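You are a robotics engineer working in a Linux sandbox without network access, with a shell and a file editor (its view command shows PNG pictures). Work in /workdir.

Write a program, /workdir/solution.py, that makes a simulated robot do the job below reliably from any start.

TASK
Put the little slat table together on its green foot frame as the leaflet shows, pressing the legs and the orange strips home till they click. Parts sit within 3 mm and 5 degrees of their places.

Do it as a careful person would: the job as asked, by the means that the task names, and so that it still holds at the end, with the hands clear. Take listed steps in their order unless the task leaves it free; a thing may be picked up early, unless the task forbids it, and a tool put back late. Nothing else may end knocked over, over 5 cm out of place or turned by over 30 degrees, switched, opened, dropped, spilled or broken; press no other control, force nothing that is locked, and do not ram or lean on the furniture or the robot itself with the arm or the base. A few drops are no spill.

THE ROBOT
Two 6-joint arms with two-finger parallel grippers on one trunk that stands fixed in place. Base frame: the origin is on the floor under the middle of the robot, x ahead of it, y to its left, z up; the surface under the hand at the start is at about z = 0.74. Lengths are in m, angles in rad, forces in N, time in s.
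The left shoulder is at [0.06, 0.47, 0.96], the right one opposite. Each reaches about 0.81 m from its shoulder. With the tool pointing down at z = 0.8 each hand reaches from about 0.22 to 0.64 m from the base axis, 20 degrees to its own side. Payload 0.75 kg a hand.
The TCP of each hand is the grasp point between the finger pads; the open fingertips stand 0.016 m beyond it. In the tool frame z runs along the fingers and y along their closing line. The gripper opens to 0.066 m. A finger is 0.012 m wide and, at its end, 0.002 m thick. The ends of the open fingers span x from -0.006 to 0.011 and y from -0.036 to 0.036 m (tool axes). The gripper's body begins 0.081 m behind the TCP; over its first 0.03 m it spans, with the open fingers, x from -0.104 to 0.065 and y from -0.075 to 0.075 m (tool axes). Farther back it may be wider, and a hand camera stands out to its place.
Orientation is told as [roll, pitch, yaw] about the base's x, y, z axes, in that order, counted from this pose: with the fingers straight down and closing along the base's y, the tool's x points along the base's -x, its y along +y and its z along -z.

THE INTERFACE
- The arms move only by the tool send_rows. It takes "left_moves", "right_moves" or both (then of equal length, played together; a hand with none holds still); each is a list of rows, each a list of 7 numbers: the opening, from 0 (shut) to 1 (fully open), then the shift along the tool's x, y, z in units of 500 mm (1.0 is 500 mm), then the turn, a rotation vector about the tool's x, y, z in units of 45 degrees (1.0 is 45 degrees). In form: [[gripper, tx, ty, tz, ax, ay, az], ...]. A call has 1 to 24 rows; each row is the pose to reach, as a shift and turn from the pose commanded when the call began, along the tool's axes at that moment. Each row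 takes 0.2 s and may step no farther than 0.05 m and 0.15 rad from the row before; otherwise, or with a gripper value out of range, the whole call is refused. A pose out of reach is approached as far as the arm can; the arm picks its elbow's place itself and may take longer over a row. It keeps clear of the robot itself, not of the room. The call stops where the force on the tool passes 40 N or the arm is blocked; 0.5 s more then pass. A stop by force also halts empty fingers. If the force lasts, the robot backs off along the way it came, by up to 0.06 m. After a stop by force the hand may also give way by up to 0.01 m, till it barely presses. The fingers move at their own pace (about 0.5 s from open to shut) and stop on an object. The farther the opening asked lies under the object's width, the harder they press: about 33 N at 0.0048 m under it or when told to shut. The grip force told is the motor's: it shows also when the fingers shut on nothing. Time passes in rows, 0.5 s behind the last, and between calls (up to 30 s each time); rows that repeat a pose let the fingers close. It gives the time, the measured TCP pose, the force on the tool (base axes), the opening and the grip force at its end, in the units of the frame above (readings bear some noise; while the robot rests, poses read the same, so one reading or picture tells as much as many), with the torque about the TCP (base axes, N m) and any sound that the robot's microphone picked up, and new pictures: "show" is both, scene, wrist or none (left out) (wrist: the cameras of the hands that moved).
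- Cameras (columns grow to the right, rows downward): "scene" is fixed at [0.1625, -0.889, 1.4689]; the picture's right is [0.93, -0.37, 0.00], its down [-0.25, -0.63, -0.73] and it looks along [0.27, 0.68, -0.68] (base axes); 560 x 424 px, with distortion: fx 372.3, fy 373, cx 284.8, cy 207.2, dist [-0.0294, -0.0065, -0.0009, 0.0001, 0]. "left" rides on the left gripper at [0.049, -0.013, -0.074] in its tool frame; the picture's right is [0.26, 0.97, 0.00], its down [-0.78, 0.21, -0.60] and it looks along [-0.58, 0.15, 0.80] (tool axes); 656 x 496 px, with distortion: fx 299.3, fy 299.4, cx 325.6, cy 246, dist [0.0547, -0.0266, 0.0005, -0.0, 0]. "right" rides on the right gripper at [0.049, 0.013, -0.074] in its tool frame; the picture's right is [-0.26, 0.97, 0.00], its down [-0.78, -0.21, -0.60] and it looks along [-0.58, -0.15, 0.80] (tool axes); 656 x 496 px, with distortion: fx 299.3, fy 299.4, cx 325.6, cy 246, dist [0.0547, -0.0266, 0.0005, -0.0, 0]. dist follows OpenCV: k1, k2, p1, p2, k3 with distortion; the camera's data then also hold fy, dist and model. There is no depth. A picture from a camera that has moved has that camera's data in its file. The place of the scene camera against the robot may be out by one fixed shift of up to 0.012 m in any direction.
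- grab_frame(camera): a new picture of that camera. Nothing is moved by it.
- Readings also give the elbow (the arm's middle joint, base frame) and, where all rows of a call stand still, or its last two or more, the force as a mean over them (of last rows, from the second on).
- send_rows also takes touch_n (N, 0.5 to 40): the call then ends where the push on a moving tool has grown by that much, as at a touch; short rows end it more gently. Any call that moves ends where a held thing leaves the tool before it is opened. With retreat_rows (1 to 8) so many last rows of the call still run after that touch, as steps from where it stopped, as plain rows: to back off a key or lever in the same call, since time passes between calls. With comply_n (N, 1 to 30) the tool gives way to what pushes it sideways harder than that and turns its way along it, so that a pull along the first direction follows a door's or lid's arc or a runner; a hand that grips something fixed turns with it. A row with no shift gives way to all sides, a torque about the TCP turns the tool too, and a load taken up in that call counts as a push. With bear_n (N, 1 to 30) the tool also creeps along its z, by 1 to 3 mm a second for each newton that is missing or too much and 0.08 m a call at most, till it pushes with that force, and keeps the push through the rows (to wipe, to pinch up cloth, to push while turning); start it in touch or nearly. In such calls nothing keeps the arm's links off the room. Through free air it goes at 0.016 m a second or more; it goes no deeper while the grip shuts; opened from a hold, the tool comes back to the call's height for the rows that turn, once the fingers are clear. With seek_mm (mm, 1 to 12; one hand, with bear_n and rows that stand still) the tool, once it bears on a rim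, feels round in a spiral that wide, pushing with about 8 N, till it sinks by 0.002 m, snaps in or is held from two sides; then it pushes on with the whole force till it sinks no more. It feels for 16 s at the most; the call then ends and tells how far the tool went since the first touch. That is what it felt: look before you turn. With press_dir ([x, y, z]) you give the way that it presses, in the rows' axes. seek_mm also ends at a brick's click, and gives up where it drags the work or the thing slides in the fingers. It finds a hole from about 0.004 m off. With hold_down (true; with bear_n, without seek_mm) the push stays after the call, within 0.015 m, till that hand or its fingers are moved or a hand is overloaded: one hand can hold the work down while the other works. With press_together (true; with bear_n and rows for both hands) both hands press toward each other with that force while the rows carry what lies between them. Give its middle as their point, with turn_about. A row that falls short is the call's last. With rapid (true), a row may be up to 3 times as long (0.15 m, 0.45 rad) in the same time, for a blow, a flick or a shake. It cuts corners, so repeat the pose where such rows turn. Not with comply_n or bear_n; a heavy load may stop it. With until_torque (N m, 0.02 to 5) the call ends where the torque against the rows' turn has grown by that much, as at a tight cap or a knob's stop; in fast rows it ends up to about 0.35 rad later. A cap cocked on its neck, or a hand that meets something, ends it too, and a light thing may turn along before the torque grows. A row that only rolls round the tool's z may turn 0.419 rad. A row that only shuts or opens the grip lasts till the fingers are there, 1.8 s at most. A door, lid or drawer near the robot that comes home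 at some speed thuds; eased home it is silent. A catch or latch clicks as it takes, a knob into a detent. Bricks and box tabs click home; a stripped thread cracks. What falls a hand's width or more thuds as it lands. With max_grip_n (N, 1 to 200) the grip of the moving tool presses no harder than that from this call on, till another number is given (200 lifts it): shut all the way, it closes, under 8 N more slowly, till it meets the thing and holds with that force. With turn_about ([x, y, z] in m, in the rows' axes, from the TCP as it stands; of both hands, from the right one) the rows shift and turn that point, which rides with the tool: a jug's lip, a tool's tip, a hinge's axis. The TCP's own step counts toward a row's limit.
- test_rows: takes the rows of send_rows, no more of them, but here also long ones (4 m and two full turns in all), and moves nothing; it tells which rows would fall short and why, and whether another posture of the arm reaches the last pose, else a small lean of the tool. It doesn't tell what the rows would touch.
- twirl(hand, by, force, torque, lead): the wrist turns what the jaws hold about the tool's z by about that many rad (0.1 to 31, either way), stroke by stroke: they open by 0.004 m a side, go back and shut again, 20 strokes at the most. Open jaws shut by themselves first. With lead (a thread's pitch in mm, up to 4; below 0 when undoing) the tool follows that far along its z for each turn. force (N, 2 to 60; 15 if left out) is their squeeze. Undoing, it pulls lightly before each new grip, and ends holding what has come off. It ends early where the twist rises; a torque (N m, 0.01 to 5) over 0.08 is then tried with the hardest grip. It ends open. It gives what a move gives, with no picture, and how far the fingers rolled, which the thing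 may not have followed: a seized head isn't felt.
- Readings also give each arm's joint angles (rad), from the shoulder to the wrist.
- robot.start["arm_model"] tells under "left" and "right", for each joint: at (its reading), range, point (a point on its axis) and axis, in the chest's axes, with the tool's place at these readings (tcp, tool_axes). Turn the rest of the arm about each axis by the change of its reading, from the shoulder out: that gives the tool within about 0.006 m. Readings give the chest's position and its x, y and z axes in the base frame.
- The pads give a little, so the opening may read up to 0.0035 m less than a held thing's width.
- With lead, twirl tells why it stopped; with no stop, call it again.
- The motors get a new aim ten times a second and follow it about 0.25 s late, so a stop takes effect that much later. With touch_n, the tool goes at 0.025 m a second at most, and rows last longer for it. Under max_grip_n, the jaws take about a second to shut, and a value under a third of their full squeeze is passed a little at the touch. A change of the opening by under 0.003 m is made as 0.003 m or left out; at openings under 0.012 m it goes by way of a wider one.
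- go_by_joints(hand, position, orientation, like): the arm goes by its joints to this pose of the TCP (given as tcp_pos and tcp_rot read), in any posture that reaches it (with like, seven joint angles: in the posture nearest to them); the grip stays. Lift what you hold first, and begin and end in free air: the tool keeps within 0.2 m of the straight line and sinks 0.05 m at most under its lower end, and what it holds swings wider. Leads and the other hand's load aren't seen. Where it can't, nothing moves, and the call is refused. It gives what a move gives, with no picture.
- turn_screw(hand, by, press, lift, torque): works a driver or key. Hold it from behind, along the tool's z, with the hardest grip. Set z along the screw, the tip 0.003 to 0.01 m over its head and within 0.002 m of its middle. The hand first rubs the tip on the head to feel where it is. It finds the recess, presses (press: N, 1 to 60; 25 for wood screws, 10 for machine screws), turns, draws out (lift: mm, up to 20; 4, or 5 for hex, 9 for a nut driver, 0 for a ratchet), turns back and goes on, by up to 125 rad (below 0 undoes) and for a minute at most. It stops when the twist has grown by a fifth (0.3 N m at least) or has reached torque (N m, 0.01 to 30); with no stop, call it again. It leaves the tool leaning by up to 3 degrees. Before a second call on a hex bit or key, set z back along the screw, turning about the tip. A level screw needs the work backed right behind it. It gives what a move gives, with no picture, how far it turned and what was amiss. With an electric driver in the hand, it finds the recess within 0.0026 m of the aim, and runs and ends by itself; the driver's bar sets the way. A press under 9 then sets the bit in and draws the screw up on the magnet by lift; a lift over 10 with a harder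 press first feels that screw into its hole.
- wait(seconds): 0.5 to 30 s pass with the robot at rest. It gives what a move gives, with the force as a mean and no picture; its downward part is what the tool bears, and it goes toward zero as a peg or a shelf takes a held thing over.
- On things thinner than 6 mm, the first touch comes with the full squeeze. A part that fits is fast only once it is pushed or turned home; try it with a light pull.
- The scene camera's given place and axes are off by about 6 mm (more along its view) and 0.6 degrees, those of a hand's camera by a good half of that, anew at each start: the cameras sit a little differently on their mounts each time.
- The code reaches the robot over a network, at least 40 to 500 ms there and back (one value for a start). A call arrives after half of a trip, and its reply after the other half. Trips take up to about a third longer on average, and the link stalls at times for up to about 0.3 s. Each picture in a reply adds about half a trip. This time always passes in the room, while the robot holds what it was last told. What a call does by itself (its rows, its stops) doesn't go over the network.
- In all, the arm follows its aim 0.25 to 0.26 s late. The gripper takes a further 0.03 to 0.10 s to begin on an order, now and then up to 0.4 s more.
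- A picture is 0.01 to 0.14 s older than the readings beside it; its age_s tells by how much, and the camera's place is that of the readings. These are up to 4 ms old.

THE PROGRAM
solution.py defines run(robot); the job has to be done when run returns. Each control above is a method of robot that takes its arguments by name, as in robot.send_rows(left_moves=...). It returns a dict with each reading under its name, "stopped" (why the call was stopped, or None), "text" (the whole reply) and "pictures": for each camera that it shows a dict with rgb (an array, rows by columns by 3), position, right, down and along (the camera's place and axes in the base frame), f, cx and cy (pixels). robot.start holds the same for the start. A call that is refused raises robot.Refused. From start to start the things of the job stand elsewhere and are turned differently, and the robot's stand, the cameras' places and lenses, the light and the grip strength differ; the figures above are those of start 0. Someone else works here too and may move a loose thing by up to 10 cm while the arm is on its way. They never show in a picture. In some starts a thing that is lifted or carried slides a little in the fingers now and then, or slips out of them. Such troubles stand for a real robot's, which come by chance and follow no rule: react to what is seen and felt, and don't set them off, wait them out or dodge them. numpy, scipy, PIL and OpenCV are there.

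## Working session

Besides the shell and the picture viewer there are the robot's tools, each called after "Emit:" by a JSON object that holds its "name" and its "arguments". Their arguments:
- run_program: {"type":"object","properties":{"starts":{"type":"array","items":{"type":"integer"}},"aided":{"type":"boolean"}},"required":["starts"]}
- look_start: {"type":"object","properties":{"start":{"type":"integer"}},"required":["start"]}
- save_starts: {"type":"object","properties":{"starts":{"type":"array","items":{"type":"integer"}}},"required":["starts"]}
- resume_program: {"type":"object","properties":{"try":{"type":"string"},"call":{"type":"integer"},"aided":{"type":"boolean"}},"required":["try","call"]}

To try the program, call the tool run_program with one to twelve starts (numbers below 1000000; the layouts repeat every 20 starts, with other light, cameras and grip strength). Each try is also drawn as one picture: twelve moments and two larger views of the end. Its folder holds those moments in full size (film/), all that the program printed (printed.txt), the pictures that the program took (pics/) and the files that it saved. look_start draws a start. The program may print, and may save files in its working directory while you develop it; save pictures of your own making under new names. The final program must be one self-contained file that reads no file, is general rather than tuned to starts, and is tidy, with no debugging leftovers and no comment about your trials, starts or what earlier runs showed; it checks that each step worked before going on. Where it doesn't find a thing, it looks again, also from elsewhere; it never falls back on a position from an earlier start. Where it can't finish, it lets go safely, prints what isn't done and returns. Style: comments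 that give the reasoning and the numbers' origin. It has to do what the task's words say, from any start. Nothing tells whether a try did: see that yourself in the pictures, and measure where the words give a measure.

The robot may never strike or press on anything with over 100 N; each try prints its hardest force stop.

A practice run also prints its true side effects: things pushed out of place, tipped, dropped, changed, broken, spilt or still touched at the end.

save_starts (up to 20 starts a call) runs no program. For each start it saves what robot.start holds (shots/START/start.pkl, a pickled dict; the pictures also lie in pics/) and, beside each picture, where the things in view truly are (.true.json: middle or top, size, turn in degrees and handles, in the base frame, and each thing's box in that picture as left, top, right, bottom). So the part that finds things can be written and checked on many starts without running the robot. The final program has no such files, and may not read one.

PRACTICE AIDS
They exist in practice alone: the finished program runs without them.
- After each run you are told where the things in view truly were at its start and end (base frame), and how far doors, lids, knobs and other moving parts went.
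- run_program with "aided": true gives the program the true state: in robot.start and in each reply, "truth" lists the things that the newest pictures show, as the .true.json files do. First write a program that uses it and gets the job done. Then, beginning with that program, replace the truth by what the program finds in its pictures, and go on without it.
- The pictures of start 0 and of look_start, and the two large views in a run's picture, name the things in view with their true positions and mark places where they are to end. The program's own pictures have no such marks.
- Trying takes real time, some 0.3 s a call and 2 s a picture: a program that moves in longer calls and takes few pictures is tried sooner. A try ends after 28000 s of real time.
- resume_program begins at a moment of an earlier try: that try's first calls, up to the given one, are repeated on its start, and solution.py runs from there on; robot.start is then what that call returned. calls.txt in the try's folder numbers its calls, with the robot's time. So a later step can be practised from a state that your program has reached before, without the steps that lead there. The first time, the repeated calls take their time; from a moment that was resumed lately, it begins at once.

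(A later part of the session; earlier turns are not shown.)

```bash
cd /workdir; for s in 841 844 847 850 853 858; do echo "== $s"; grep -E 'DROP|TROUBLE|again|leaning|GAVE|stopped|STOP' runs/041_start$s/log.txt | cut -c1-150; done
```

```text
== 841
#48 === DROP 4 True 
#52 TROUBLE the right arm stopped: the held thing left the tool (emulated) 
#52 PRINT Moving the rail: the right arm stopped: the held thing left the tool (emulated). 
#55 STOPPED stopped in row 10 (right hand): the force on the tool passed its limit at 49 N (the readings are from after the stop); the commanded pose 
#78 leaning 9 [308.6 -193.0 763.8 84.3 -94.4 1456.5] 4 
#78 again rail (side) [311.9 -195.3 751.8 204.7 -58.3 -1655.4] [019]
#117 TROUBLE the rail turns its underside to the hand 
#396 === DROP 7 False 
#399 TROUBLE the left arm stopped: the held thing left the tool (emulated) 
#399 PRINT Fitting a dark slat: the left arm stopped: the held thing left the tool (emulated). 
#411 again dark slat  [430.1 468.4 747.2 -15.1 6.1 -114.9] [120]
#435 GAVE UP ace)
== 844
#57 TROUBLE the foot frame is not where it was 
#61 again foot frame  [534.4 -119.2 739.7 6.7 1.4 1504.6] [008]
#245 === DROP 5 True 
#249 TROUBLE the right arm stopped: the held thing left the tool (emulated) 
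#249 PRINT Fitting a rail: the right arm stopped: the held thing left the tool (emulated). 
#257 again rail  [411.6 -572.5 740.9 -0.1 -0.3 91.4] [067]
#393 === DROP 7 False 
#396 TROUBLE the left arm stopped: the held thing left the tool (emulated) 
#396 PRINT Fitting a pale slat: the left arm stopped: the held thing left the tool (emulated). 
#402 again pale slat  [443.2 145.4 754.1 27.0 4.3 42.9] [119]
#481 === DROP 3 True 
#485 TROUBLE the left arm stopped: the held thing left the tool (emulated) 
#485 PRINT Fitting a pale slat: the left arm stopped: the held thing left the tool (emulated). 
#491 again pale slat  [450.0 350.4 758.1 -47.1 -4.7 -2904.4] [147]
#504 TROUBLE the fingers did not close on the pale slat 
#509 again pale slat  [460.6 353.3 755.1 -71.3 -55.4 -2897.4] [153]
#531 TROUBLE the left arm does not reach that far 
#542 TROUBLE the pale slat is not where it was 
#547 again pale slat  [461.5 353.2 755.0 -58.4 -43.1 -2895.8] [165]
#562 TROUBLE the left arm does not reach that far 
== 847
#46 === DROP 5 False 
#49 TROUBLE the right arm stopped: the held thing left the tool (emulated) 
#49 PRINT Moving the strip: the right arm stopped: the held thing left the tool (emulated). 
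#55 again strip  [519.8 -213.5 733.5 -5.3 -8.3 -10.1] [007]
#267 === DROP 2 False 
#270 TROUBLE the right arm stopped: the held thing left the tool (emulated) 
#270 PRINT Fitting a rail: the right arm stopped: the held thing left the tool (emulated). 
#276 again rail  [327.5 -312.6 740.5 -5.0 -8.0 2566.8] [068]
#344 === DROP 5 False 
#347 TROUBLE the left arm stopped: the held thing left the tool (emulated) 
#347 PRINT Fitting a dark slat: the left arm stopped: the held thing left the tool (emulated). 
#353 again dark slat  [426.4 279.1 751.8 18.5 6.1 -140.6] [096]
#402 === DROP 6 False 
#405 TROUBLE the left arm stopped: the held thing left the tool (emulated) 
#405 PRINT Fitting a pale slat: the left arm stopped: the held thing left the tool (emulated). 
#411 again pale slat  [408.4 149.6 758.8 6.3 13.8 -216.2] [113]
#443 === DROP 2 True 
#447 TROUBLE the left arm stopped: the held thing left the tool (emulated) 
#447 PRINT Fitting a pale slat: the left arm stopped: the held thing left the tool (emulated). 
#453 again pale slat  [397.9 232.7 755.4 0.3 7.9 -149.9] [130]
#462 === DROP 5 False 
#465 TROUBLE the left arm stopped: the held thing left the tool (emulated) 
#465 PRINT Fitting a pale slat: the left arm stopped: the held thing left the tool (emulated). 
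#471 again pale slat  [386.1 87.2 756.0 13.1 -1.3 -150.5] [136]
#542 === DROP 4 False 
#545 TROUBLE the left arm stopped: the held thing left the tool (emulated) 
#545 PRINT Fitting a pale slat: the left arm stopped: the held thing left the tool (emulated). 
#551 again pale slat  [432.9 329.7 757.3 27.6 -11.6 -151.1] [164]
#659 === DROP 7 False 
#662 TROUBLE the right arm stopped: the held thing left the tool (emulated) 
#662 PRINT Fitting a strip: the right arm stopped: the held thing left the tool (emulated). 
#670 again strip  [636.0 -418.1 732.3 2.0 4.2 -865.4] [202]
== 850
#306 === DROP 7 True 
#310 TROUBLE the left arm stopped: the held thing left the tool (emulated) 
#310 PRINT Fitting a dark slat: the left arm stopped: the held thing left the tool (emulated). 
#333 leaning 9 [407.7 215.4 763.5 -18.7 -94.9 -388.1] 4 
#333 again dark slat  [410.3 217.1 760.2 18.7 -23.3 -356.5] [094]
#337 TROUBLE the dark slat is not where it was 
#358 leaning 9 [406.3 216.4 764.2 -19.6 -100.7 -384.7] 7 
#358 again dark slat  [411.0 216.4 760.0 -5.6 7.5 -366.1] [111]
#360 TROUBLE the dark slat is not where it was 
#381 leaning 9 [406.8 216.3 764.4 -19.9 -102.3 -382.9] 5 
#381 again dark slat  [410.3 217.3 760.1 21.0 -36.5 -352.0] [127]
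#385 TROUBLE the dark slat is not where it was 
#406 leaning 9 [409.6 215.3 762.1 -15.8 -83.0 -377.0] 5 
#406 again dark slat  [411.0 216.4 760.6 -2.5 5.6 -365.1] [144]
#408 TROUBLE the dark slat is not where it was 
#429 leaning 9 [408.5 215.1 763.8 -19.8 -96.9 -403.7] 5 
#429 again dark slat  [410.7 217.2 759.8 19.2 -23.4 -357.0] [160]
#431 TROUBLE the dark slat is not where it was 
#452 leaning 9 [407.6 216.2 764.6 -20.4 -103.7 -387.5] 5 
#452 again dark slat  [411.7 215.8 758.3 -2.2 -5.3 -364.6] [176]
#452 GAVE UP Traceback (most recent call last):
== 853
#302 === DROP 2 False 
#305 TROUBLE the left arm stopped: the held thing left the tool (emulated) 
#305 PRINT Fitting a pale slat: the left arm stopped: the held thing left the tool (emulated). 
#311 again pale slat  [379.1 251.4 753.2 -30.5 4.4 246.6] [091]
#353 === DROP 6 True 
#357 TROUBLE the left arm stopped: the held thing left the tool (emulated) 
#357 PRINT Fitting a pale slat: the left arm stopped: the held thing left the tool (emulated). 
#380 leaning 9 [429.1 290.9 752.0 -0.1 -0.1 -1330.6] 3 
#380 again pale slat (side) [427.1 290.4 736.0 -0.6 -0.1 1811.7] [120]
#389 TROUBLE the fingers did not close on the pale slat 
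#410 leaning 9 [427.8 289.5 752.2 1.0 1.3 -1323.0] 5 
#410 again pale slat (side) [425.7 289.0 736.0 3.1 3.0 -1327.4] [138]
#422 TROUBLE the fingers did not close on the pale slat 
#443 leaning 9 [425.7 305.4 752.1 0.6 0.7 -1329.3] 4 
#443 again pale slat (side) [425.0 305.3 736.9 0.7 0.6 -1329.1] [156]
#448 TROUBLE the pale slat is not where it was 
#464 again pale slat (side) [429.3 274.5 735.7 -1.6 2.0 -1329.7] [173]
#466 TROUBLE the pale slat is not where it was 
#487 leaning 9 [431.9 275.1 752.0 0.2 0.2 -1354.6] 3 
#487 again pale slat  [425.7 277.6 747.8 0.5 -0.1 -1329.7] [189]
#496 TROUBLE the fingers did not close on the pale slat 
#517 leaning 9 [427.5 291.3 752.3 -1.4 -1.8 -1333.6] 5 
#517 again pale slat (side) [428.1 291.4 737.5 -2.3 -2.6 -1330.4] [207]
#527 TROUBLE the fingers did not close on the pale slat 
#548 leaning 9 [428.6 289.6 752.1 -0.4 -0.5 -1327.1] 5 
#548 again pale slat (side) [429.0 289.6 737.2 0.1 0.3 -1329.8] [225]
#557 TROUBLE the fingers did not close on the pale slat 
#569 again pale slat (side) [421.9 312.0 733.1 8.6 14.7 -1320.3] [239]
#584 TROUBLE the fingers did not close on the pale slat 
#600 again pale slat (side) [421.0 308.7 735.8 -3.4 -2.0 -1332.2] [257]
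#602 TROUBLE the pale slat is not where it was 
#623 leaning 9 [427.9 289.5 752.4 2.2 2.8 -1318.3] 5 
#623 again pale slat (side) [425.4 289.0 735.9 5.3 5.8 -1325.2] [273]
#623 GAVE UP close on the pale slat
== 858
#281 === DROP 5 False 
#284 TROUBLE the right arm stopped: the held thing left the tool (emulated) 
#284 PRINT Fitting a rail: the right arm stopped: the held thing left the tool (emulated). 
#290 again rail  [316.8 -428.1 739.4 -9.4 -11.0 12.0] [052]
#324 === DROP 6 False 
#327 TROUBLE the right arm stopped: the held thing left the tool (emulated) 
#327 PRINT Fitting a rail: the right arm stopped: the held thing left the tool (emulated). 
#333 again rail  [306.5 -345.5 737.5 -12.6 -6.8 93.6] [069]
#370 === DROP 7 True 
#374 TROUBLE the left arm stopped: the held thing left the tool (emulated) 
#374 PRINT Fitting a dark slat: the left arm stopped: the held thing left the tool (emulated). 
#397 leaning 9 [299.7 127.6 758.7 -7.1 -55.3 -253.8] 2 
#397 again dark slat  [305.1 133.5 755.6 -48.1 -125.3 -163.4] [098]
#407 === DROP 3 True 
#411 TROUBLE the left arm stopped: the held thing left the tool (emulated) 
#411 PRINT Fitting a dark slat: the left arm stopped: the held thing left the tool (emulated). 
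#429 again dark slat  [339.3 301.5 754.1 -19.9 -63.5 -226.3] [116]
#513 === DROP 4 False 
#516 TROUBLE the left arm stopped: the held thing left the tool (emulated) 
#516 PRINT Fitting a pale slat: the left arm stopped: the held thing left the tool (emulated). 
#522 again pale slat  [365.0 81.7 755.8 16.0 6.0 -211.3] [144]
#616 === DROP 2 True 
#620 TROUBLE the left arm stopped: the held thing left the tool (emulated) 
#620 PRINT Fitting a pale slat: the left arm stopped: the held thing left the tool (emulated). 
#626 again pale slat  [401.8 333.3 756.2 -0.4 -3.0 -240.7] [183]
#708 === DROP 6 False 
#711 TROUBLE the right arm stopped: the held thing left the tool (emulated) 
#711 PRINT Fitting a strip: the right arm stopped: the held thing left the tool (emulated). 
#717 again strip  [331.2 -559.1 731.9 10.7 0.8 -161.2] [213]
```

```bash
cd /workdir; cp dev/final_v6.py solution.py; grep -v nudge runs/041_start850/log.txt | grep -v ' top ' | sed -n '/^#333 lean/,/^#360/p' | cut -c1-170 | head -30; echo; grep -v nudge runs/041_start841/log.txt | grep -v ' top ' | sed -n '/^#396/,$p' | cut -c1-170 | head -40; echo;  grep -v nudge runs/041_start844/log.txt | grep -v ' top ' | sed -n '/^#491/,/^#580/p' | cut -c1-170 | head -50
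```

```text
#333 leaning 9 [407.7 215.4 763.5 -18.7 -94.9 -388.1] 4 
#333 kinds [(False, 118, np.float64(0.67)), (False, 132, np.float64(0.76)), (False, 112, np.float64(0.83)), (True, 76, np.float64(0.58))] 
#333 again dark slat  [410.3 217.1 760.2 18.7 -23.3 -356.5] [094]
#333 HOLD dark slat 0.9 left [-63.2 87.3] 
#335 look dark slat 219 [38.0 51.6 24.3 0.0] [1.0 -0.9 0.6 -0.4 1.6 -8.6] [095]
#337 look dark slat 182 [29.8 32.6 27.1 0.0] [16.9 -0.2 0.2 -0.1 -0.9 -0.3] [096]
#337 TROUBLE the dark slat is not where it was 
#337 PRINT Fitting a dark slat: the dark slat is not where it was. 
#341 search dark slat 0.32 [586.0 402.0] 166 0 
#343 search dark slat 0.32 [586.0 402.0] 166 0 
#349 search dark slat 0.61 [433.0 -147.0] 150 0 
#349 search dark slat 0.51 [541.0 -264.0] 104 0 
#349 search dark slat 0.37 [409.0 -120.0] 150 0 
#349 search dark slat 0.53 [415.0 -141.0] 150 0 
#349 search dark slat 0.52 [421.0 -159.0] 150 0 
#349 search dark slat 0.24 [370.0 -363.0] 26 0 
#351 search dark slat 0.61 [433.0 -147.0] 150 0 
#351 search dark slat 0.21 [199.0 255.0] 90 0 
#351 search dark slat 0.51 [541.0 -264.0] 104 0 
#351 search dark slat 0.37 [409.0 -120.0] 150 0 
#351 search dark slat 0.53 [415.0 -141.0] 150 0 
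#351 search dark slat 0.52 [421.0 -159.0] 150 0 
#351 search dark slat 0.24 [370.0 -363.0] 26 0 
#353 search dark slat 0.21 [199.0 255.0] 90 0 
#353 search dark slat 0.22 [619.0 -309.0] 140 0 
#358 leaning 9 [406.3 216.4 764.2 -19.6 -100.7 -384.7] 7 
#358 kinds [(False, 68, np.float64(0.46)), (False, 152, np.float64(0.7)), (False, 76, np.float64(0.56)), (False, 65, np.float64(0.55)), (False, 125, np.float64(0.72)), (F
#358 again dark slat  [411.0 216.4 760.0 -5.6 7.5 -366.1] [111]
#358 HOLD dark slat 1.2 left [-63.2 87.3] 
#360 look dark slat 172 [30.2 34.1 26.3 0.0] [14.3 -0.8 -0.0 -0.0 1.9 0.5] [112]

#396 === DROP 7 False 
#398 SOUND ['heard: thud'] 
#399 TROUBLE the left arm stopped: the held thing left the tool (emulated) 
#399 PRINT Fitting a dark slat: the left arm stopped: the held thing left the tool (emulated). 
#405 search dark slat 0.33 [427.0 471.0] 172 0 
#405 search dark slat 0.48 [427.0 474.0] 176 0 
#407 search dark slat 0.42 [427.0 471.0] 172 0 
#407 search dark slat 0.67 [427.0 474.0] 174 2 
#407 search dark slat 0.22 [322.0 531.0] 174 0 
#409 search dark slat 0.42 [427.0 471.0] 172 0 
#409 search dark slat 0.67 [427.0 474.0] 174 2 
#409 search dark slat 0.21 [319.0 531.0] 174 0 
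#411 search dark slat 0.32 [427.0 474.0] 170 1 
#411 search dark slat 0.32 [427.0 477.0] 174 3 
#411 kinds [(False, 88, np.float64(0.66)), (True, 47, np.float64(0.62)), (True, 66, np.float64(0.59)), (True, 65, np.float64(0.71))] 
#411 again dark slat  [430.1 468.4 747.2 -15.1 6.1 -114.9] [120]
#411 HOLD dark slat 0.6 left [-63.2 87.3] 
#413 look dark slat 172 [77.2 62.3 92.1 0.0] [0.1 0.8 0.6 -0.2 -0.7 0.5] [121]
#415 look dark slat 169 [73.7 61.6 85.7 0.0] [0.3 -0.3 -0.1 -0.1 -0.1 -0.8] [122]
#417 look dark slat 165 [70.9 60.6 81.2 0.0] [0.2 0.0 0.1 -0.2 -1.0 0.5] [123]
#419 gripped 28.9 [0.2 0.0 -0.6 -0.8 -1.5 -1.4] 
#422 in hand dark slat 152 [84.7 88.8 80.6 0.0] [0.1 -0.0 -0.4 -0.8 -8.1 -0.6] [124]
#422 table 292 [88.7 89.9 87.6 0.0] [0.1 0.7 1.9 -0.7 -2.7 -1.7] [125]
#425 in hand dark slat 152 [79.5 81.6 77.4 0.0] [-0.0 -0.0 0.0 -0.6 0.3 -0.1] [126]
#425 table 268 [80.6 72.3 88.8 0.0] [-0.1 0.2 -1.0 1.9 0.4 -1.2] [127]
#426 hover [-0.7 -0.2 -3.2 2.6 -8.0 -2.3] 
#430 engaged [-0.3 -0.8 7.1 -3.9 -18.7 -3.2] [-2.5 3.5 0.0] 
#431 in hand dark slat 152 [74.3 84.0 64.5 0.0] [0.0 0.0 0.0 0.3 1.7 0.4] [128]
#431 table 250 [89.5 94.2 84.8 0.0] [-0.1 0.3 0.0 -0.3 1.2 2.8] [129]
#431 holes [0.0 0.4 -5.4 0.0 0.6 -9.1] 
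#435 table 467 [86.3 93.5 90.5 66.7] [-0.3 -0.6 -0.2 -0.6 1.1 -2.0] [130]
#435 sits dark slat 169 [82.0 87.0 77.1 0.0] [0.4 0.2 -0.0 0.4 0.3 -0.2] [131]
#435 CHECKPOINT 
#435 HOLD dark slat 9 
#435 PRINT Giving up: the dark slat cannot be brought within reach. Not fitted: 1 x dark slat, 4 x pale slat, 2 x strip. 
#435 GAVE UP ace)
    ~~~~~~~~~~^^^^^^^^^^^^^^^^^^^^^
  File "solution.py", line 1661, in shift
    place = choose_place()
  File "solution.py", line 1680, in choose_place

#491 search pale slat 0.6 [442.0 348.0] 14 1 
#491 search pale slat 0.68 [475.0 249.0] 102 1 
#491 search pale slat 0.48 [484.0 549.0] 0 0 
#491 search pale slat 0.47 [370.0 186.0] 104 0 
#491 search pale slat 0.43 [571.0 597.0] 20 0 
#491 search pale slat 0.31 [601.0 594.0] 20 0 
#491 search pale slat 0.31 [445.0 348.0] 8 0 
#491 kinds [(False, 108, np.float64(0.65))] 
#491 again pale slat  [450.0 350.4 758.1 -47.1 -4.7 -2904.4] [147]
#491 HOLD pale slat 2.6 left [-70.3 -349.1] 
#494 look pale slat 160 [46.2 56.6 35.7 0.0] [7.0 -0.6 1.4 -0.1 -5.4 -0.8] [148]
#496 look pale slat 164 [38.5 51.1 25.8 0.0] [-0.2 -0.1 -0.0 0.0 -0.1 0.7] [149]
#498 look pale slat 155 [46.8 52.3 41.4 0.0] [0.0 -0.4 3.4 0.2 -10.9 0.6] [150]
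#504 gripped 0.0 [1.5 -0.7 0.1 2.3 1.1 -1.0] 
#504 TROUBLE the fingers did not close on the pale slat 
#504 PRINT Fitting a pale slat: the fingers did not close on the pale slat. 
#509 search pale slat 0.71 [457.0 351.0] 16 1 
#509 search pale slat 0.71 [367.0 210.0] 102 0 
#509 search pale slat 0.52 [454.0 363.0] 14 1 
#509 kinds [(False, 196, np.float64(0.72)), (True, 119, np.float64(0.74))] 
#509 again pale slat  [460.6 353.3 755.1 -71.3 -55.4 -2897.4] [153]
#509 HOLD pale slat 2.6 left [-68.9 -261.8] 
#511 look pale slat 160 [95.7 98.5 92.9 0.0] [6.2 0.6 -1.7 13.2 49.5 -1.9] [154]
#513 look pale slat 164 [94.4 98.5 90.3 0.0] [0.6 -0.2 -0.1 0.6 -1.9 -0.0] [155]
#515 look pale slat 169 [90.3 97.8 82.9 0.0] [-0.1 0.3 0.1 0.8 -0.2 1.0] [156]
#517 gripped 29.1 [-0.5 1.3 -0.8 3.6 0.0 -5.5] 
#521 in hand pale slat 156 [82.3 78.0 86.5 0.0] [-0.0 -0.0 -0.5 0.8 -12.1 7.9] [157]
#521 table 503 [61.8 70.5 53.4 61.5] [-1.2 -0.6 1.4 -2.0 2.2 2.9] [158]
#531 in hand pale slat 156 [71.6 71.0 72.2 0.0] [-0.1 0.0 -0.1 -0.5 -51.2 -1.3] [159]
#531 table 489 [56.6 63.9 56.5 44.4] [0.8 0.4 -0.6 -0.6 -1.7 -9.1] [160]
#531 TROUBLE the left arm does not reach that far 
#531 PRINT Fitting a pale slat: the left arm does not reach that far. 
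#534 in hand pale slat 156 [88.7 96.8 80.6 0.0] [0.3 -0.0 -0.1 -0.4 0.2 0.3] [161]
#537 laid [-1.0 0.0 0.4 -0.4 3.1 0.9] 
#539 HOLD pale slat 2.7 left [-70.3 -349.1] 
#542 look pale slat 232 [50.3 71.7 28.9 0.0] [25.5 0.6 0.2 2.3 -5.2 1.0] [162]
#542 TROUBLE the pale slat is not where it was 
#542 PRINT Fitting a pale slat: the pale slat is not where it was. 
#547 search pale slat 0.66 [457.0 351.0] 16 1 
#547 search pale slat 0.71 [475.0 252.0] 100 1 
#547 search pale slat 0.35 [634.0 645.0] 58 0 
#547 search pale slat 0.36 [619.0 648.0] 58 0 
#547 search pale slat 0.36 [601.0 648.0] 58 0 
#547 search pale slat 0.36 [583.0 648.0] 58 0 
#547 search pale slat 0.36 [568.0 648.0] 58 0 
#547 kinds [(False, 176, np.float64(0.84))] 
#547 again pale slat  [461.5 353.2 755.0 -58.4 -43.1 -2895.8] [165]
#547 HOLD pale slat 2.6 left [-70.3 -349.1] 
#550 look pale slat 172 [44.1 56.5 31.6 0.0] [17.8 -0.8 1.7 0.1 -6.1 -6.7] [166]
#552 look pale slat 160 [40.0 51.5 28.6 0.0] [-0.5 0.1 -0.0 0.1 0.5 -2.5] [167]
```

```bash
cd /workdir; cat dev/p/f_plan.py dev/p/d_parts.py
```

```text
# ---------------------------------------------------------------- holds and places

def lattice(*ranges):
    return np.array(list(itertools.product(*(np.linspace(a, b, 2 + int((b - a) / 20)) for a, b in ranges)))) * MM


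# The hand behind its fingers, in the tool frame (mm): slider, the housing opposite the camera, camera, wrist.
HAND_POINTS = np.vstack([lattice((-25, 25), (-75, 75), (-100, -81)), lattice((-104, -20), (-30, 30), (-113, -95)),
                         lattice((25, 70), (-30, 30), (-98, -60)), lattice((-35, 35), (-35, 35), (-240, -130))[::2]])
FINGER_POINTS = np.vstack([np.linspace(FINGER_BODIES[0][:4], FINGER_BODIES[0][4:], 9).reshape(-1, 3), FINGER_BODIES[1]])
# The slab that carries the arms overhangs the table's near edge, up to x = 0.175.
PLATFORM = [Box(at(-0.025), (0.4, 1.22, 0.84))]
# The room that the finished table takes up.
FINISHED = [Box(at(), (0.240, 0.204, RAIL_SEAT + RAIL_BODY + SLAT_BODY + 0.012))]


def holds(places, tilts, depth):
    """Tool poses in a part's frame, each with a cost. `places` are the fingertips' (x, z, cost); with
    `depth`, z is that of the fingertips' lowest corner. The camera sees best with little tilt."""
    return [(tool_at((x, 0, z + depth * abs(np.sin(tilt * DEG))), 0, tilt * DEG) @ at(*-PAD), cost + (tilt / 30) ** 2)
            for x, z, cost in places for tilt in tilts]


@dataclass(frozen=True, eq=False)
class Kind:
    name: str
    model: list
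    cue: object
    level: float   # of its underside, where it is laid out
    width: float   # between the fingers
    holds: list
    entry: float = 0.0  # how far above its seat it can first touch
    depth: float = 0.0  # how much lower it is let go
    span: float = 0.0   # from its middle to its outer holes
    turns: tuple = (0, np.pi)  # about z, that leave it looking the same
    upright: object = None     # of a part that has rolled over: what it is when it lies right

    @property
    def height(self):
        body = self.model[0]
        return body.size[2] if isinstance(body, Box) else body.height

    @property
    def holes(self):
        return np.array([[-self.span, 0, 0], [self.span, 0, 0]])


# Long parts are held toward the camera's end, so that this end is in the picture (it shows 54 mm
# behind the TCP). The fingertips stay 1.5 to 3 mm above the underside. A leg is held at half height.
TILTS, TIP = range(-10, 36, 5), 4.9 * MM
DETOUR = 9  # the cost of laying a part elsewhere first; for that, any hold along it will do


def bar_holds(best, second, z):
    anywhere = [(x, z, DETOUR + 10 * abs(x)) for x in np.linspace(-0.075, 0.075, 7)]
    return holds([(best, z, 0), (second, z, 0.5)], TILTS, TIP) + holds(anywhere, range(-20, 41, 10), TIP)


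SLAT_HOLDS = bar_holds(-0.068, -0.056, 1.5 * MM)
FOOT_HOLDS = holds([(0, 2.5 * MM, 0), (-0.02, 2.5 * MM, 0.7), (-0.04, 2.5 * MM, 2)], TILTS, TIP)
FOOT = Kind("foot frame", FRAME, green, TABLE, 0.022, FOOT_HOLDS)
# A leg's shiny foot is not seen but reckoned from its top, so it is expected to touch 1.5 mm early.
LEGS = Kind("leg", LEG, None, TABLE + 0.006, 0.016, holds([(0, 0.048, 0), (0, 0.058, 0.4)], range(0, 41, 5), 0),
            SOCKET_TOP - LEG_SEAT + 1.5 * MM, 8 * MM, 0, tuple(np.arange(0, 360, 15) * DEG))
RAILS = Kind("rail", RAIL, green, TABLE, 0.022, bar_holds(-0.050, -0.034, 3 * MM), SPIGOT, 8 * MM, SOCKET_Y)
STRIPS = Kind("strip", STRIP, warm, TABLE, 0.018, bar_holds(-0.060, -0.050, 3 * MM), PEG - SLAT_BODY, 4 * MM, PEGS[-1])
PALE_SLATS = Kind("pale slat", slat("pale"), warm, REST_TOP, 0.030, SLAT_HOLDS, PEG, 7 * MM, BAR_X)
DARK_SLATS = Kind("dark slat", slat("brown"), brown, REST_TOP, 0.030, SLAT_HOLDS, PEG, 7 * MM, BAR_X)
LEG_HOLDER = Kind("leg holder", HOLDER, warm, TABLE, 0.055, [])


def held_at_end(kind):
    """The kind without the holds that are only good for a detour."""
    return replace(kind, holds=[(hold, cost) for hold, cost in kind.holds if cost < DETOUR])


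def on_side(kind, x):
    """A bar that has rolled onto its side, to be gripped 14 mm deep at x."""
    length, width, height = kind.model[0].size
    return replace(kind, model=[replace(kind.model[0], size=(length, height, width))], width=height, span=0,
                   holds=holds([(x, width - 0.014, 0)], TILTS, TIP), upright=kind)


# A rail is gripped between two pegs, which now stand out sideways. A slat is alike on both faces,
# and a rail cannot rest on its pegs, so only a strip can lie on its back.
ON_SIDE = {kind: on_side(kind, -0.034 if kind is RAILS else -0.060) for kind in (RAILS, STRIPS, PALE_SLATS, DARK_SLATS)}
ON_BACK = replace(held_at_end(STRIPS), upright=STRIPS)

# The leaflet's steps in their order: what goes where, in the foot frame's frame.
STEPS = [(LEGS, [at(x, y, LEG_SEAT) for x in (-BAR_X, BAR_X) for y in (-SOCKET_Y, SOCKET_Y)]),
         (RAILS, [at(x, 0, RAIL_SEAT, np.pi / 2) for x in (-BAR_X, BAR_X)]),
         (DARK_SLATS, [at(0, y, RAIL_SEAT + RAIL_BODY) for y in PEGS[[0, -1]]]),
         (PALE_SLATS, [at(0, y, RAIL_SEAT + RAIL_BODY) for y in PEGS[1:-1]]),
         (STRIPS, [at(x, 0, RAIL_SEAT + RAIL_BODY + SLAT_BODY, np.pi / 2) for x in (-BAR_X, BAR_X)])]
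MARGIN = 7 * MM  # between an open finger and the part


@dataclass(eq=False)
class Thing:
    kind: Kind
    place: np.ndarray = None  # where it lies, or where it was taken from
    held: np.ndarray = None   # its pose in the tool's frame while it is in a hand

    def shapes(self):
        return moved(self.kind.model, self.place)


def others(things, but):
    return [shape for thing in things if thing not in but for shape in thing.shapes()]


def tools_for(kind, places):
    """Tool poses that hold the part at the places, by [place, hold, turn]."""
    return (np.reshape(places, (-1, 1, 1, 4, 4)) @ np.array([at(yaw=turn) for turn in kind.turns])
            @ np.array([hold for hold, _ in kind.holds])[:, None])


def reach_costs(arm, tools):
    """Nothing with the joints well within their ranges, also 4 cm higher up; infinite beyond them."""
    spare = np.minimum(arm.spare(tools), arm.spare(at(z=0.04) @ tools) + 0.04)
    twisted = (arm.joints_for(tools)[..., 5] / 2.5) ** 2
    return np.where(spare > 0.05, 3 * np.exp(-np.maximum(spare, 0) / 0.12), np.inf) + twisted


def any_turn(costs):
    return costs.min(-1, keepdims=True)


def with_room(costs, kind, tools, obstacles):
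    """Adds nothing where the open hand is well clear of the obstacles, and infinity where it is not clear."""
    costs = np.where((tools[..., 2, :3] @ HAND_POINTS.T).min(-1) + tools[..., 2, 3] > TABLE + 0.01, costs, np.inf)
    possible = np.isfinite(costs)
    if possible.any():
        finger, tools = FINGER_POINTS + [0, kind.width / 2 + MARGIN, 0], tools[possible]
        for points, least in ((np.vstack([finger, finger * [1, -1, 1]]), 2 * MM), (HAND_POINTS, 10 * MM)):
            room = clearance(points @ np.swapaxes(tools[:, :3, :3], 1, 2) + tools[:, None, :3, 3], obstacles) - least
            costs[possible] += np.where(room > 0, 2 * np.exp(-np.maximum(room, 0) / least), np.inf)
    return costs


def hold_costs(arm, kind, place, obstacles):
    """The cost of each hold and turn on a part at this place."""
    tools = tools_for(kind, place)[0]
    return with_room(reach_costs(arm, tools), kind, tools, [*PLATFORM, *obstacles])


def carry_costs(kind, pick_costs, place_costs):
    """The cost of each hold, with the part turned the best way at either end."""
    return pick_costs.min(-1) + place_costs.min(-1) + [cost for _, cost in kind.holds]


def rim(model, spacing=0.012):
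    """Points round the model's boxes."""
    points = []
    for box in model:
        if isinstance(box, Box):
            corners = np.array([[-1, -1, 0], [1, -1, 0], [1, 1, 0], [-1, 1, 0], [-1, -1, 0]]) * box.size / 2
            for a, b in zip(corners, corners[1:]):
                points.append(carry(box.place, np.linspace(a, b, 2 + int(np.linalg.norm(b - a) / spacing))))
    return np.vstack(points)


def spread_out(points, places):
    return points @ np.swapaxes(places[:, :3, :3], 1, 2) + places[:, None, :3, 3]


def filled(model):
    """The model with the room under its boxes filled in, which is shut to a hand that comes from above."""
    return [Box(at(z=-shape.place[2, 3]) @ shape.place, np.add(shape.size, (0, 0, shape.place[2, 3])))
            if isinstance(shape, Box) else shape for shape in model]


def way_out(kind, place, table):
    """The shortest level shift that gets a part 15 mm clear of the platform's edge and of the table's top."""
    if kind is LEGS or place[2, 3] > TABLE + 0.03:  # then it lies or leans on top of them
        return at()
    roofs = footprint(PLATFORM + [shape for shape in table if shape.place[2, 3] > TABLE + 0.05])
    ways = circle(np.arange(0, 360, 15) * DEG)[0]
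    shifts = np.array([at(*far * way) for far in np.arange(0, 0.1, 5 * MM) for way in ways])
    return shifts[np.minimum(clearance(spread_out(rim(kind.model), shifts @ place), roofs), 0.015).argmax()]


class Ground:
    """The part of the table that is known to be there and free of strange things: what the kit's
    parts enclose as they are laid out, and 15 mm more, but for the rest under the six slats."""

    def __init__(self, things):
        self.sides = ConvexHull(rim(others(things, []))[:, :2]).equations
        self.slots = np.array([thing.place for thing in things if thing.kind.level == REST_TOP])
        along = np.angle(np.sum([np.exp(2j * heading(slot)) for slot in self.slots])) / 2
        self.rest = footprint(moved(SLAT_REST, at(*self.slots[:, :3, 3].mean(0), along)))

    def free(self, model, places):
        """Those of the places at which the model would lie flat on the table."""
        corners = spread_out(rim(model, 1), places)
        places = places[(corners[..., :2] @ self.sides[:, :2].T + self.sides[:, 2] < 15 * MM).all((-1, -2))]
        return places[clearance(spread_out(rim(model), places), self.rest) > 8 * MM]


def choose_site(arms, frame, things, ground):
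    """Where to build the table. Both arms must reach every seat, and each part has to be taken from
    beside the growing table. Returns the foot frame's place, and the rails and strips in its way."""
    right, left = arms
    bars = [thing for thing in things if thing.kind in (RAILS, STRIPS)]
    sites = np.array([at(x, y, TABLE, yaw * DEG) for x in np.arange(0.32, 0.50, 0.012)
                      for y in np.arange(-0.17, 0.09, 0.012) for yaw in range(90, 181, 10)])
    sites = np.concatenate([[frame.place], ground.free(FRAME, sites)])
    edge = spread_out(rim(FINISHED), sites)
    sites = sites[clearance(edge, footprint([*PLATFORM, *others(things, bars)])) > 12 * MM]
    loads = []  # for each rail, slat and strip: the costs of taking it, and by site those of seating it
    for kind, seats in STEPS[1:]:
        arm = right if kind in (RAILS, STRIPS) else left
        direct = held_at_end(kind)
        placing = np.max([any_turn(reach_costs(arm, tools_for(direct, sites @ seat))) for seat in seats], axis=0)
        around = [thing for thing in things if thing.kind is not LEGS]
        loads += [(thing, direct, hold_costs(arm, direct, thing.place, others(around, [thing])), placing)
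                  for thing in things if thing.kind is kind]
    legs = [thing.place for thing in things if thing.kind is LEGS]
    from_holder = any_turn(reach_costs(right, tools_for(LEGS, legs))).max(0)
    best = (np.inf, None, None)
    bounds = sum(placing.min((1, 2)) for *_, placing in loads)
    for k in np.argsort(bounds):
        total, in_way, table = bounds[k], [], moved(FINISHED, sites[k])
        for thing, kind, picking, placing in loads:
            if total >= best[0]:
                break
            costs, room = picking + placing[k], clearance(rim(thing.shapes()), footprint(table))
            if room < 0.12:
                costs = with_room(costs, kind, tools_for(kind, thing.place)[0], table)
            cost = carry_costs(kind, costs, np.zeros(1)).min() - placing[k].min()
            if cost > DETOUR - 1 or room < 8 * MM:
                in_way.append(thing)
                cost = DETOUR if thing in bars else 3 * DETOUR
            total += cost
        if total < best[0]:
            sockets = reach_costs(right, tools_for(LEGS, sites[k] @ np.array(STEPS[0][1])))
            total += carry_costs(LEGS, from_holder, sockets).min(-1).sum()
        if total < best[0] and not np.allclose(sites[k], frame.place):
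            around = others(things, in_way)
            ends = [[hold_costs(arm, FOOT, place, around) for place in (frame.place, sites[k])] for arm in arms]
            total += min(carry_costs(FOOT, *costs).min() for costs in ends)
        best = min(best, (total, sites[k], in_way), key=lambda choice: choice[0])
    if best[1] is not None:
        log("site", len(sites), round(best[0], 1))
        return best[1:]
    raise Trouble("there is no room to build the table")


def choose_spot(arms, kind, picking, seats, now, later, ground):
    """Where to lay a part so that it can be taken from there to the seats. `picking` is what each hold
    costs each arm now; `now` and `later` are what stands about when it is laid down and taken again."""
    spots = np.array([at(x, y, TABLE, yaw * DEG) for x in np.arange(0.2, 0.62, 0.015)
                      for y in np.arange(-0.55, 0.55, 0.015) for yaw in range(0, 180, 15)])
    spots = ground.free(kind.model, spots)
    if kind.level == REST_TOP:
        spots = np.concatenate([spots, ground.slots])
    spots = spots[clearance(spread_out(rim(kind.model), spots), footprint([*PLATFORM, *now, *later])) > 12 * MM]
    if not len(spots):
        raise Trouble(f"there is no room to lay the {kind.name} aside")
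    tools = tools_for(kind, spots)
    reaching = [reach_costs(arm, tools) for arm in arms]
    placing = [any_turn(reach_costs(arm, tools_for(kind, seats))).max(0) for arm in arms]

    def trip(one_end, other_end):
        return np.min([carry_costs(kind, a, b).min(-1) for a, b in zip(one_end, other_end)], axis=0)

    bounds, best = trip(picking, reaching) + trip(reaching, placing), (np.inf, None)
    for k in np.argsort(bounds)[:600]:
        if bounds[k] >= best[0]:
            break
        laying = [with_room(costs[k], kind, tools[k], [*PLATFORM, *now]) for costs in reaching]
        taking = [with_room(costs[k], kind, tools[k], [*PLATFORM, *later]) for costs in reaching]
        best = min(best, (trip(picking, laying) + trip(taking, placing), spots[k]), key=lambda choice: choice[0])
    if best[1] is None:
        raise Trouble(f"the {kind.name} cannot be brought within reach")
    log("spot", len(spots), round(best[0], 1), best[1][:2, 3] * 1000)
    return best[1]


def choose_meeting(arms, grips):
    """How to turn a bar, high up between the shoulders, so that each arm can reach its grip on it."""
    angles = list(itertools.product(range(0, 360, 15), (-15, 0, 15), range(0, 360, 15)))
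    places = np.array([pose(turn, (0.32, 0, 1.12)) for turn in Rotation.from_euler("ZYX", angles, True).as_matrix()])
    # The less the hands point upward, the higher they stay above the table.
    costs = sum(reach_costs(arm, places @ grip) + 2 * np.maximum((places @ grip)[:, 2, 2] + 0.5, 0) ** 2
                for arm, grip in zip(arms, grips))
    return places[costs.argmin()]


# ---------------------------------------------------------------- the kit
# Sizes as measured in close-up pictures. Each part's frame lies in the middle of its underside,
# with x along its length; the foot frame's x runs along its crossbar.

TABLE = 0.74
BAR_X, SOCKET_Y = 0.095, 0.068
PEGS = (np.arange(6) - 2.5) * 0.034
SOCKET_TOP = 0.034
LEG_BODY, SPIGOT = 0.090, 0.012
LEG_SEAT = 0.012
RAIL_SEAT = LEG_SEAT + LEG_BODY
RAIL_BODY, PEG = 0.0146, 0.0134
SLAT_BODY = 0.008
REST_TOP = TABLE + 0.012

FRAME = [Box(at(), (2 * BAR_X, 0.022, 0.012), "green", 2 * MM)]
for _x in (-BAR_X, BAR_X):
    FRAME.append(Box(at(_x), (0.026, 0.200, 0.012), "green", 2 * MM))
    for _y in (-SOCKET_Y, SOCKET_Y):
        FRAME.append(Post(at(_x, _y, 0.012), 0.012, SOCKET_TOP - 0.012, "black"))
        FRAME.append(Ring(at(_x, _y, SOCKET_TOP), 0.0087, "hole"))
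LEG = [Post(at(), 0.008, LEG_BODY, "metal"), Ring(at(z=LEG_BODY), 0.008, "bright"),
       Post(at(z=LEG_BODY), 0.005, SPIGOT, "black", (1.6 * MM, 3.3 * MM))]
RAIL = [Box(at(), (0.204, 0.022, RAIL_BODY), "green")]
RAIL += [Ring(at(x, 0, RAIL_BODY), 0.0058, "hole") for x in (-SOCKET_Y, SOCKET_Y)]
RAIL += [Post(at(x, 0, RAIL_BODY), 0.003, PEG, "", (1.2 * MM, 4 * MM)) for x in PEGS]
RAIL += [Ring(at(x, 0, RAIL_BODY + PEG), 0.0018, "bright") for x in PEGS]
STRIP = [Box(at(), (0.204, 0.018, 0.012), "orange")]
HOLDER = [Box(at(), (0.200, 0.055, 0.026), "pale")]
SLAT_REST = [Box(at(), (0.136, 0.290, 0.012))]
HOLDER_HOLES = (-0.075, -0.025, 0.025, 0.075)


def slat(cue):
    holes = [Ring(at(x, 0, SLAT_BODY), 0.0038, "hole") for x in (-BAR_X, BAR_X)]
    return [Box(at(), (0.240, 0.030, SLAT_BODY), cue), *holes]
```

Emit:
{"name": "run_program", "arguments": {"starts": [860]}}

```text
start 860: the program ran to its end; ended at 888 s after 567 calls; force stops 0; side effects: none; picture: runs/042_start860/film.png
truly, at the start (base frame, m): foot frame middle [0.511, -0.075, 0.757], turned 13.0 degrees; pegged rail middle [0.389, -0.305, 0.754], turned -111.0 degrees; pegged rail middle [0.454, -0.521, 0.754], turned -73.0 degrees; dark slat middle [0.516, 0.328, 0.756], turned -2.0 degrees; pale slat middle [0.518, 0.378, 0.756], turned -2.0 degrees; pale slat middle [0.515, 0.278, 0.756], turned -2.0 degrees; pale slat middle [0.513, 0.228, 0.756], turned -2.0 degrees; pale slat middle [0.51, 0.128, 0.756], turned -2.0 degrees; dark slat middle [0.511, 0.178, 0.756], turned -2.0 degrees; table leg middle [0.607, -0.28, 0.797], turned -112.0 degrees; table leg middle [0.588, -0.327, 0.797], turned -112.0 degrees; table leg middle [0.57, -0.373, 0.797], turned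 -112.0 degrees; table leg middle [0.551, -0.419, 0.797], turned -112.0 degrees; keeper strip middle [0.297, -0.061, 0.746], turned 26.0 degrees; keeper strip middle [0.296, -0.527, 0.746], turned -7.0 degrees; slat rest middle [0.514, 0.253, 0.746], turned -92.0 degrees
truly, at the end (base frame, m): foot frame middle [0.373, -0.08, 0.757], turned 120.0 degrees; pegged rail middle [0.421, -0.162, 0.856], turned 120.0 degrees; pegged rail middle [0.325, 0.003, 0.856], turned -60.0 degrees; dark slat middle [0.299, -0.122, 0.861], turned -60.0 degrees; pale slat middle [0.328, -0.106, 0.861], turned -60.0 degrees; pale slat middle [0.358, -0.089, 0.861], turned -60.0 degrees; pale slat middle [0.418, -0.054, 0.861], turned -60.0 degrees; pale slat middle [0.387, -0.071, 0.861], turned -60.0 degrees; dark slat middle [0.447, -0.038, 0.861], turned -60.0 degrees; table leg middle [0.362, -0.196, 0.803], turned -90.0 degrees; table leg middle [0.267, -0.032, 0.803], turned -72.0 degrees; table leg middle [0.479, -0.128, 0.803], turned -90.0 degrees; table leg middle [0.385, 0.036, 0.803], turned -73.0 degrees; keeper strip middle [0.325, 0.002, 0.871], turned -60.0 degrees; keeper strip middle [0.421, -0.162, 0.871], turned 120.0 degrees; leg holder middle [0.577, -0.351, 0.753], turned -112.0 degrees
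```

```bash
cd /workdir; cmp solution.py dev/final_v6.py && echo same; ls runs/041_start850/dbg | sed -n '90,100p'; cat dev/pm.py
```

```text
same
046.jpg
046.pkl
047.jpg
047.pkl
048.jpg
048.pkl
049.jpg
049.pkl
050.jpg
050.pkl
051.jpg
import sys,cv2,glob,numpy as np
run,cols,sc=sys.argv[1],int(sys.argv[2]),float(sys.argv[3]);ims=[]
for n in sys.argv[4:]:
    f=glob.glob(f'/workdir/runs/{run}/pics/{int(n):03d}_*.png')[0];im=cv2.resize(cv2.imread(f),None,fx=sc,fy=sc,interpolation=cv2.INTER_AREA)
    cv2.putText(im,n,(5,22),0,.7,(0,255,255),2);ims.append(im)
while len(ims)%cols: ims.append(ims[0]*0)
cv2.imwrite('/workdir/v/m.png',np.vstack([np.hstack(ims[i:i+cols]) for i in range(0,len(ims),cols)]))
```

```bash
cd /workdir; python - <<'E'
import cv2,numpy as np
ims=[cv2.imread(f'runs/041_start{s}/dbg/{n:03d}.jpg') for s,n in ((850,94),(850,95),(850,96),(841,120),(844,148),(844,154))]
ims=[cv2.resize(i,(656,496)) for i in ims]
cv2.imwrite('v/m.png',np.vstack([np.hstack(ims[:3]),np.hstack(ims[3:])]))
E
```

```text
(no output)
```

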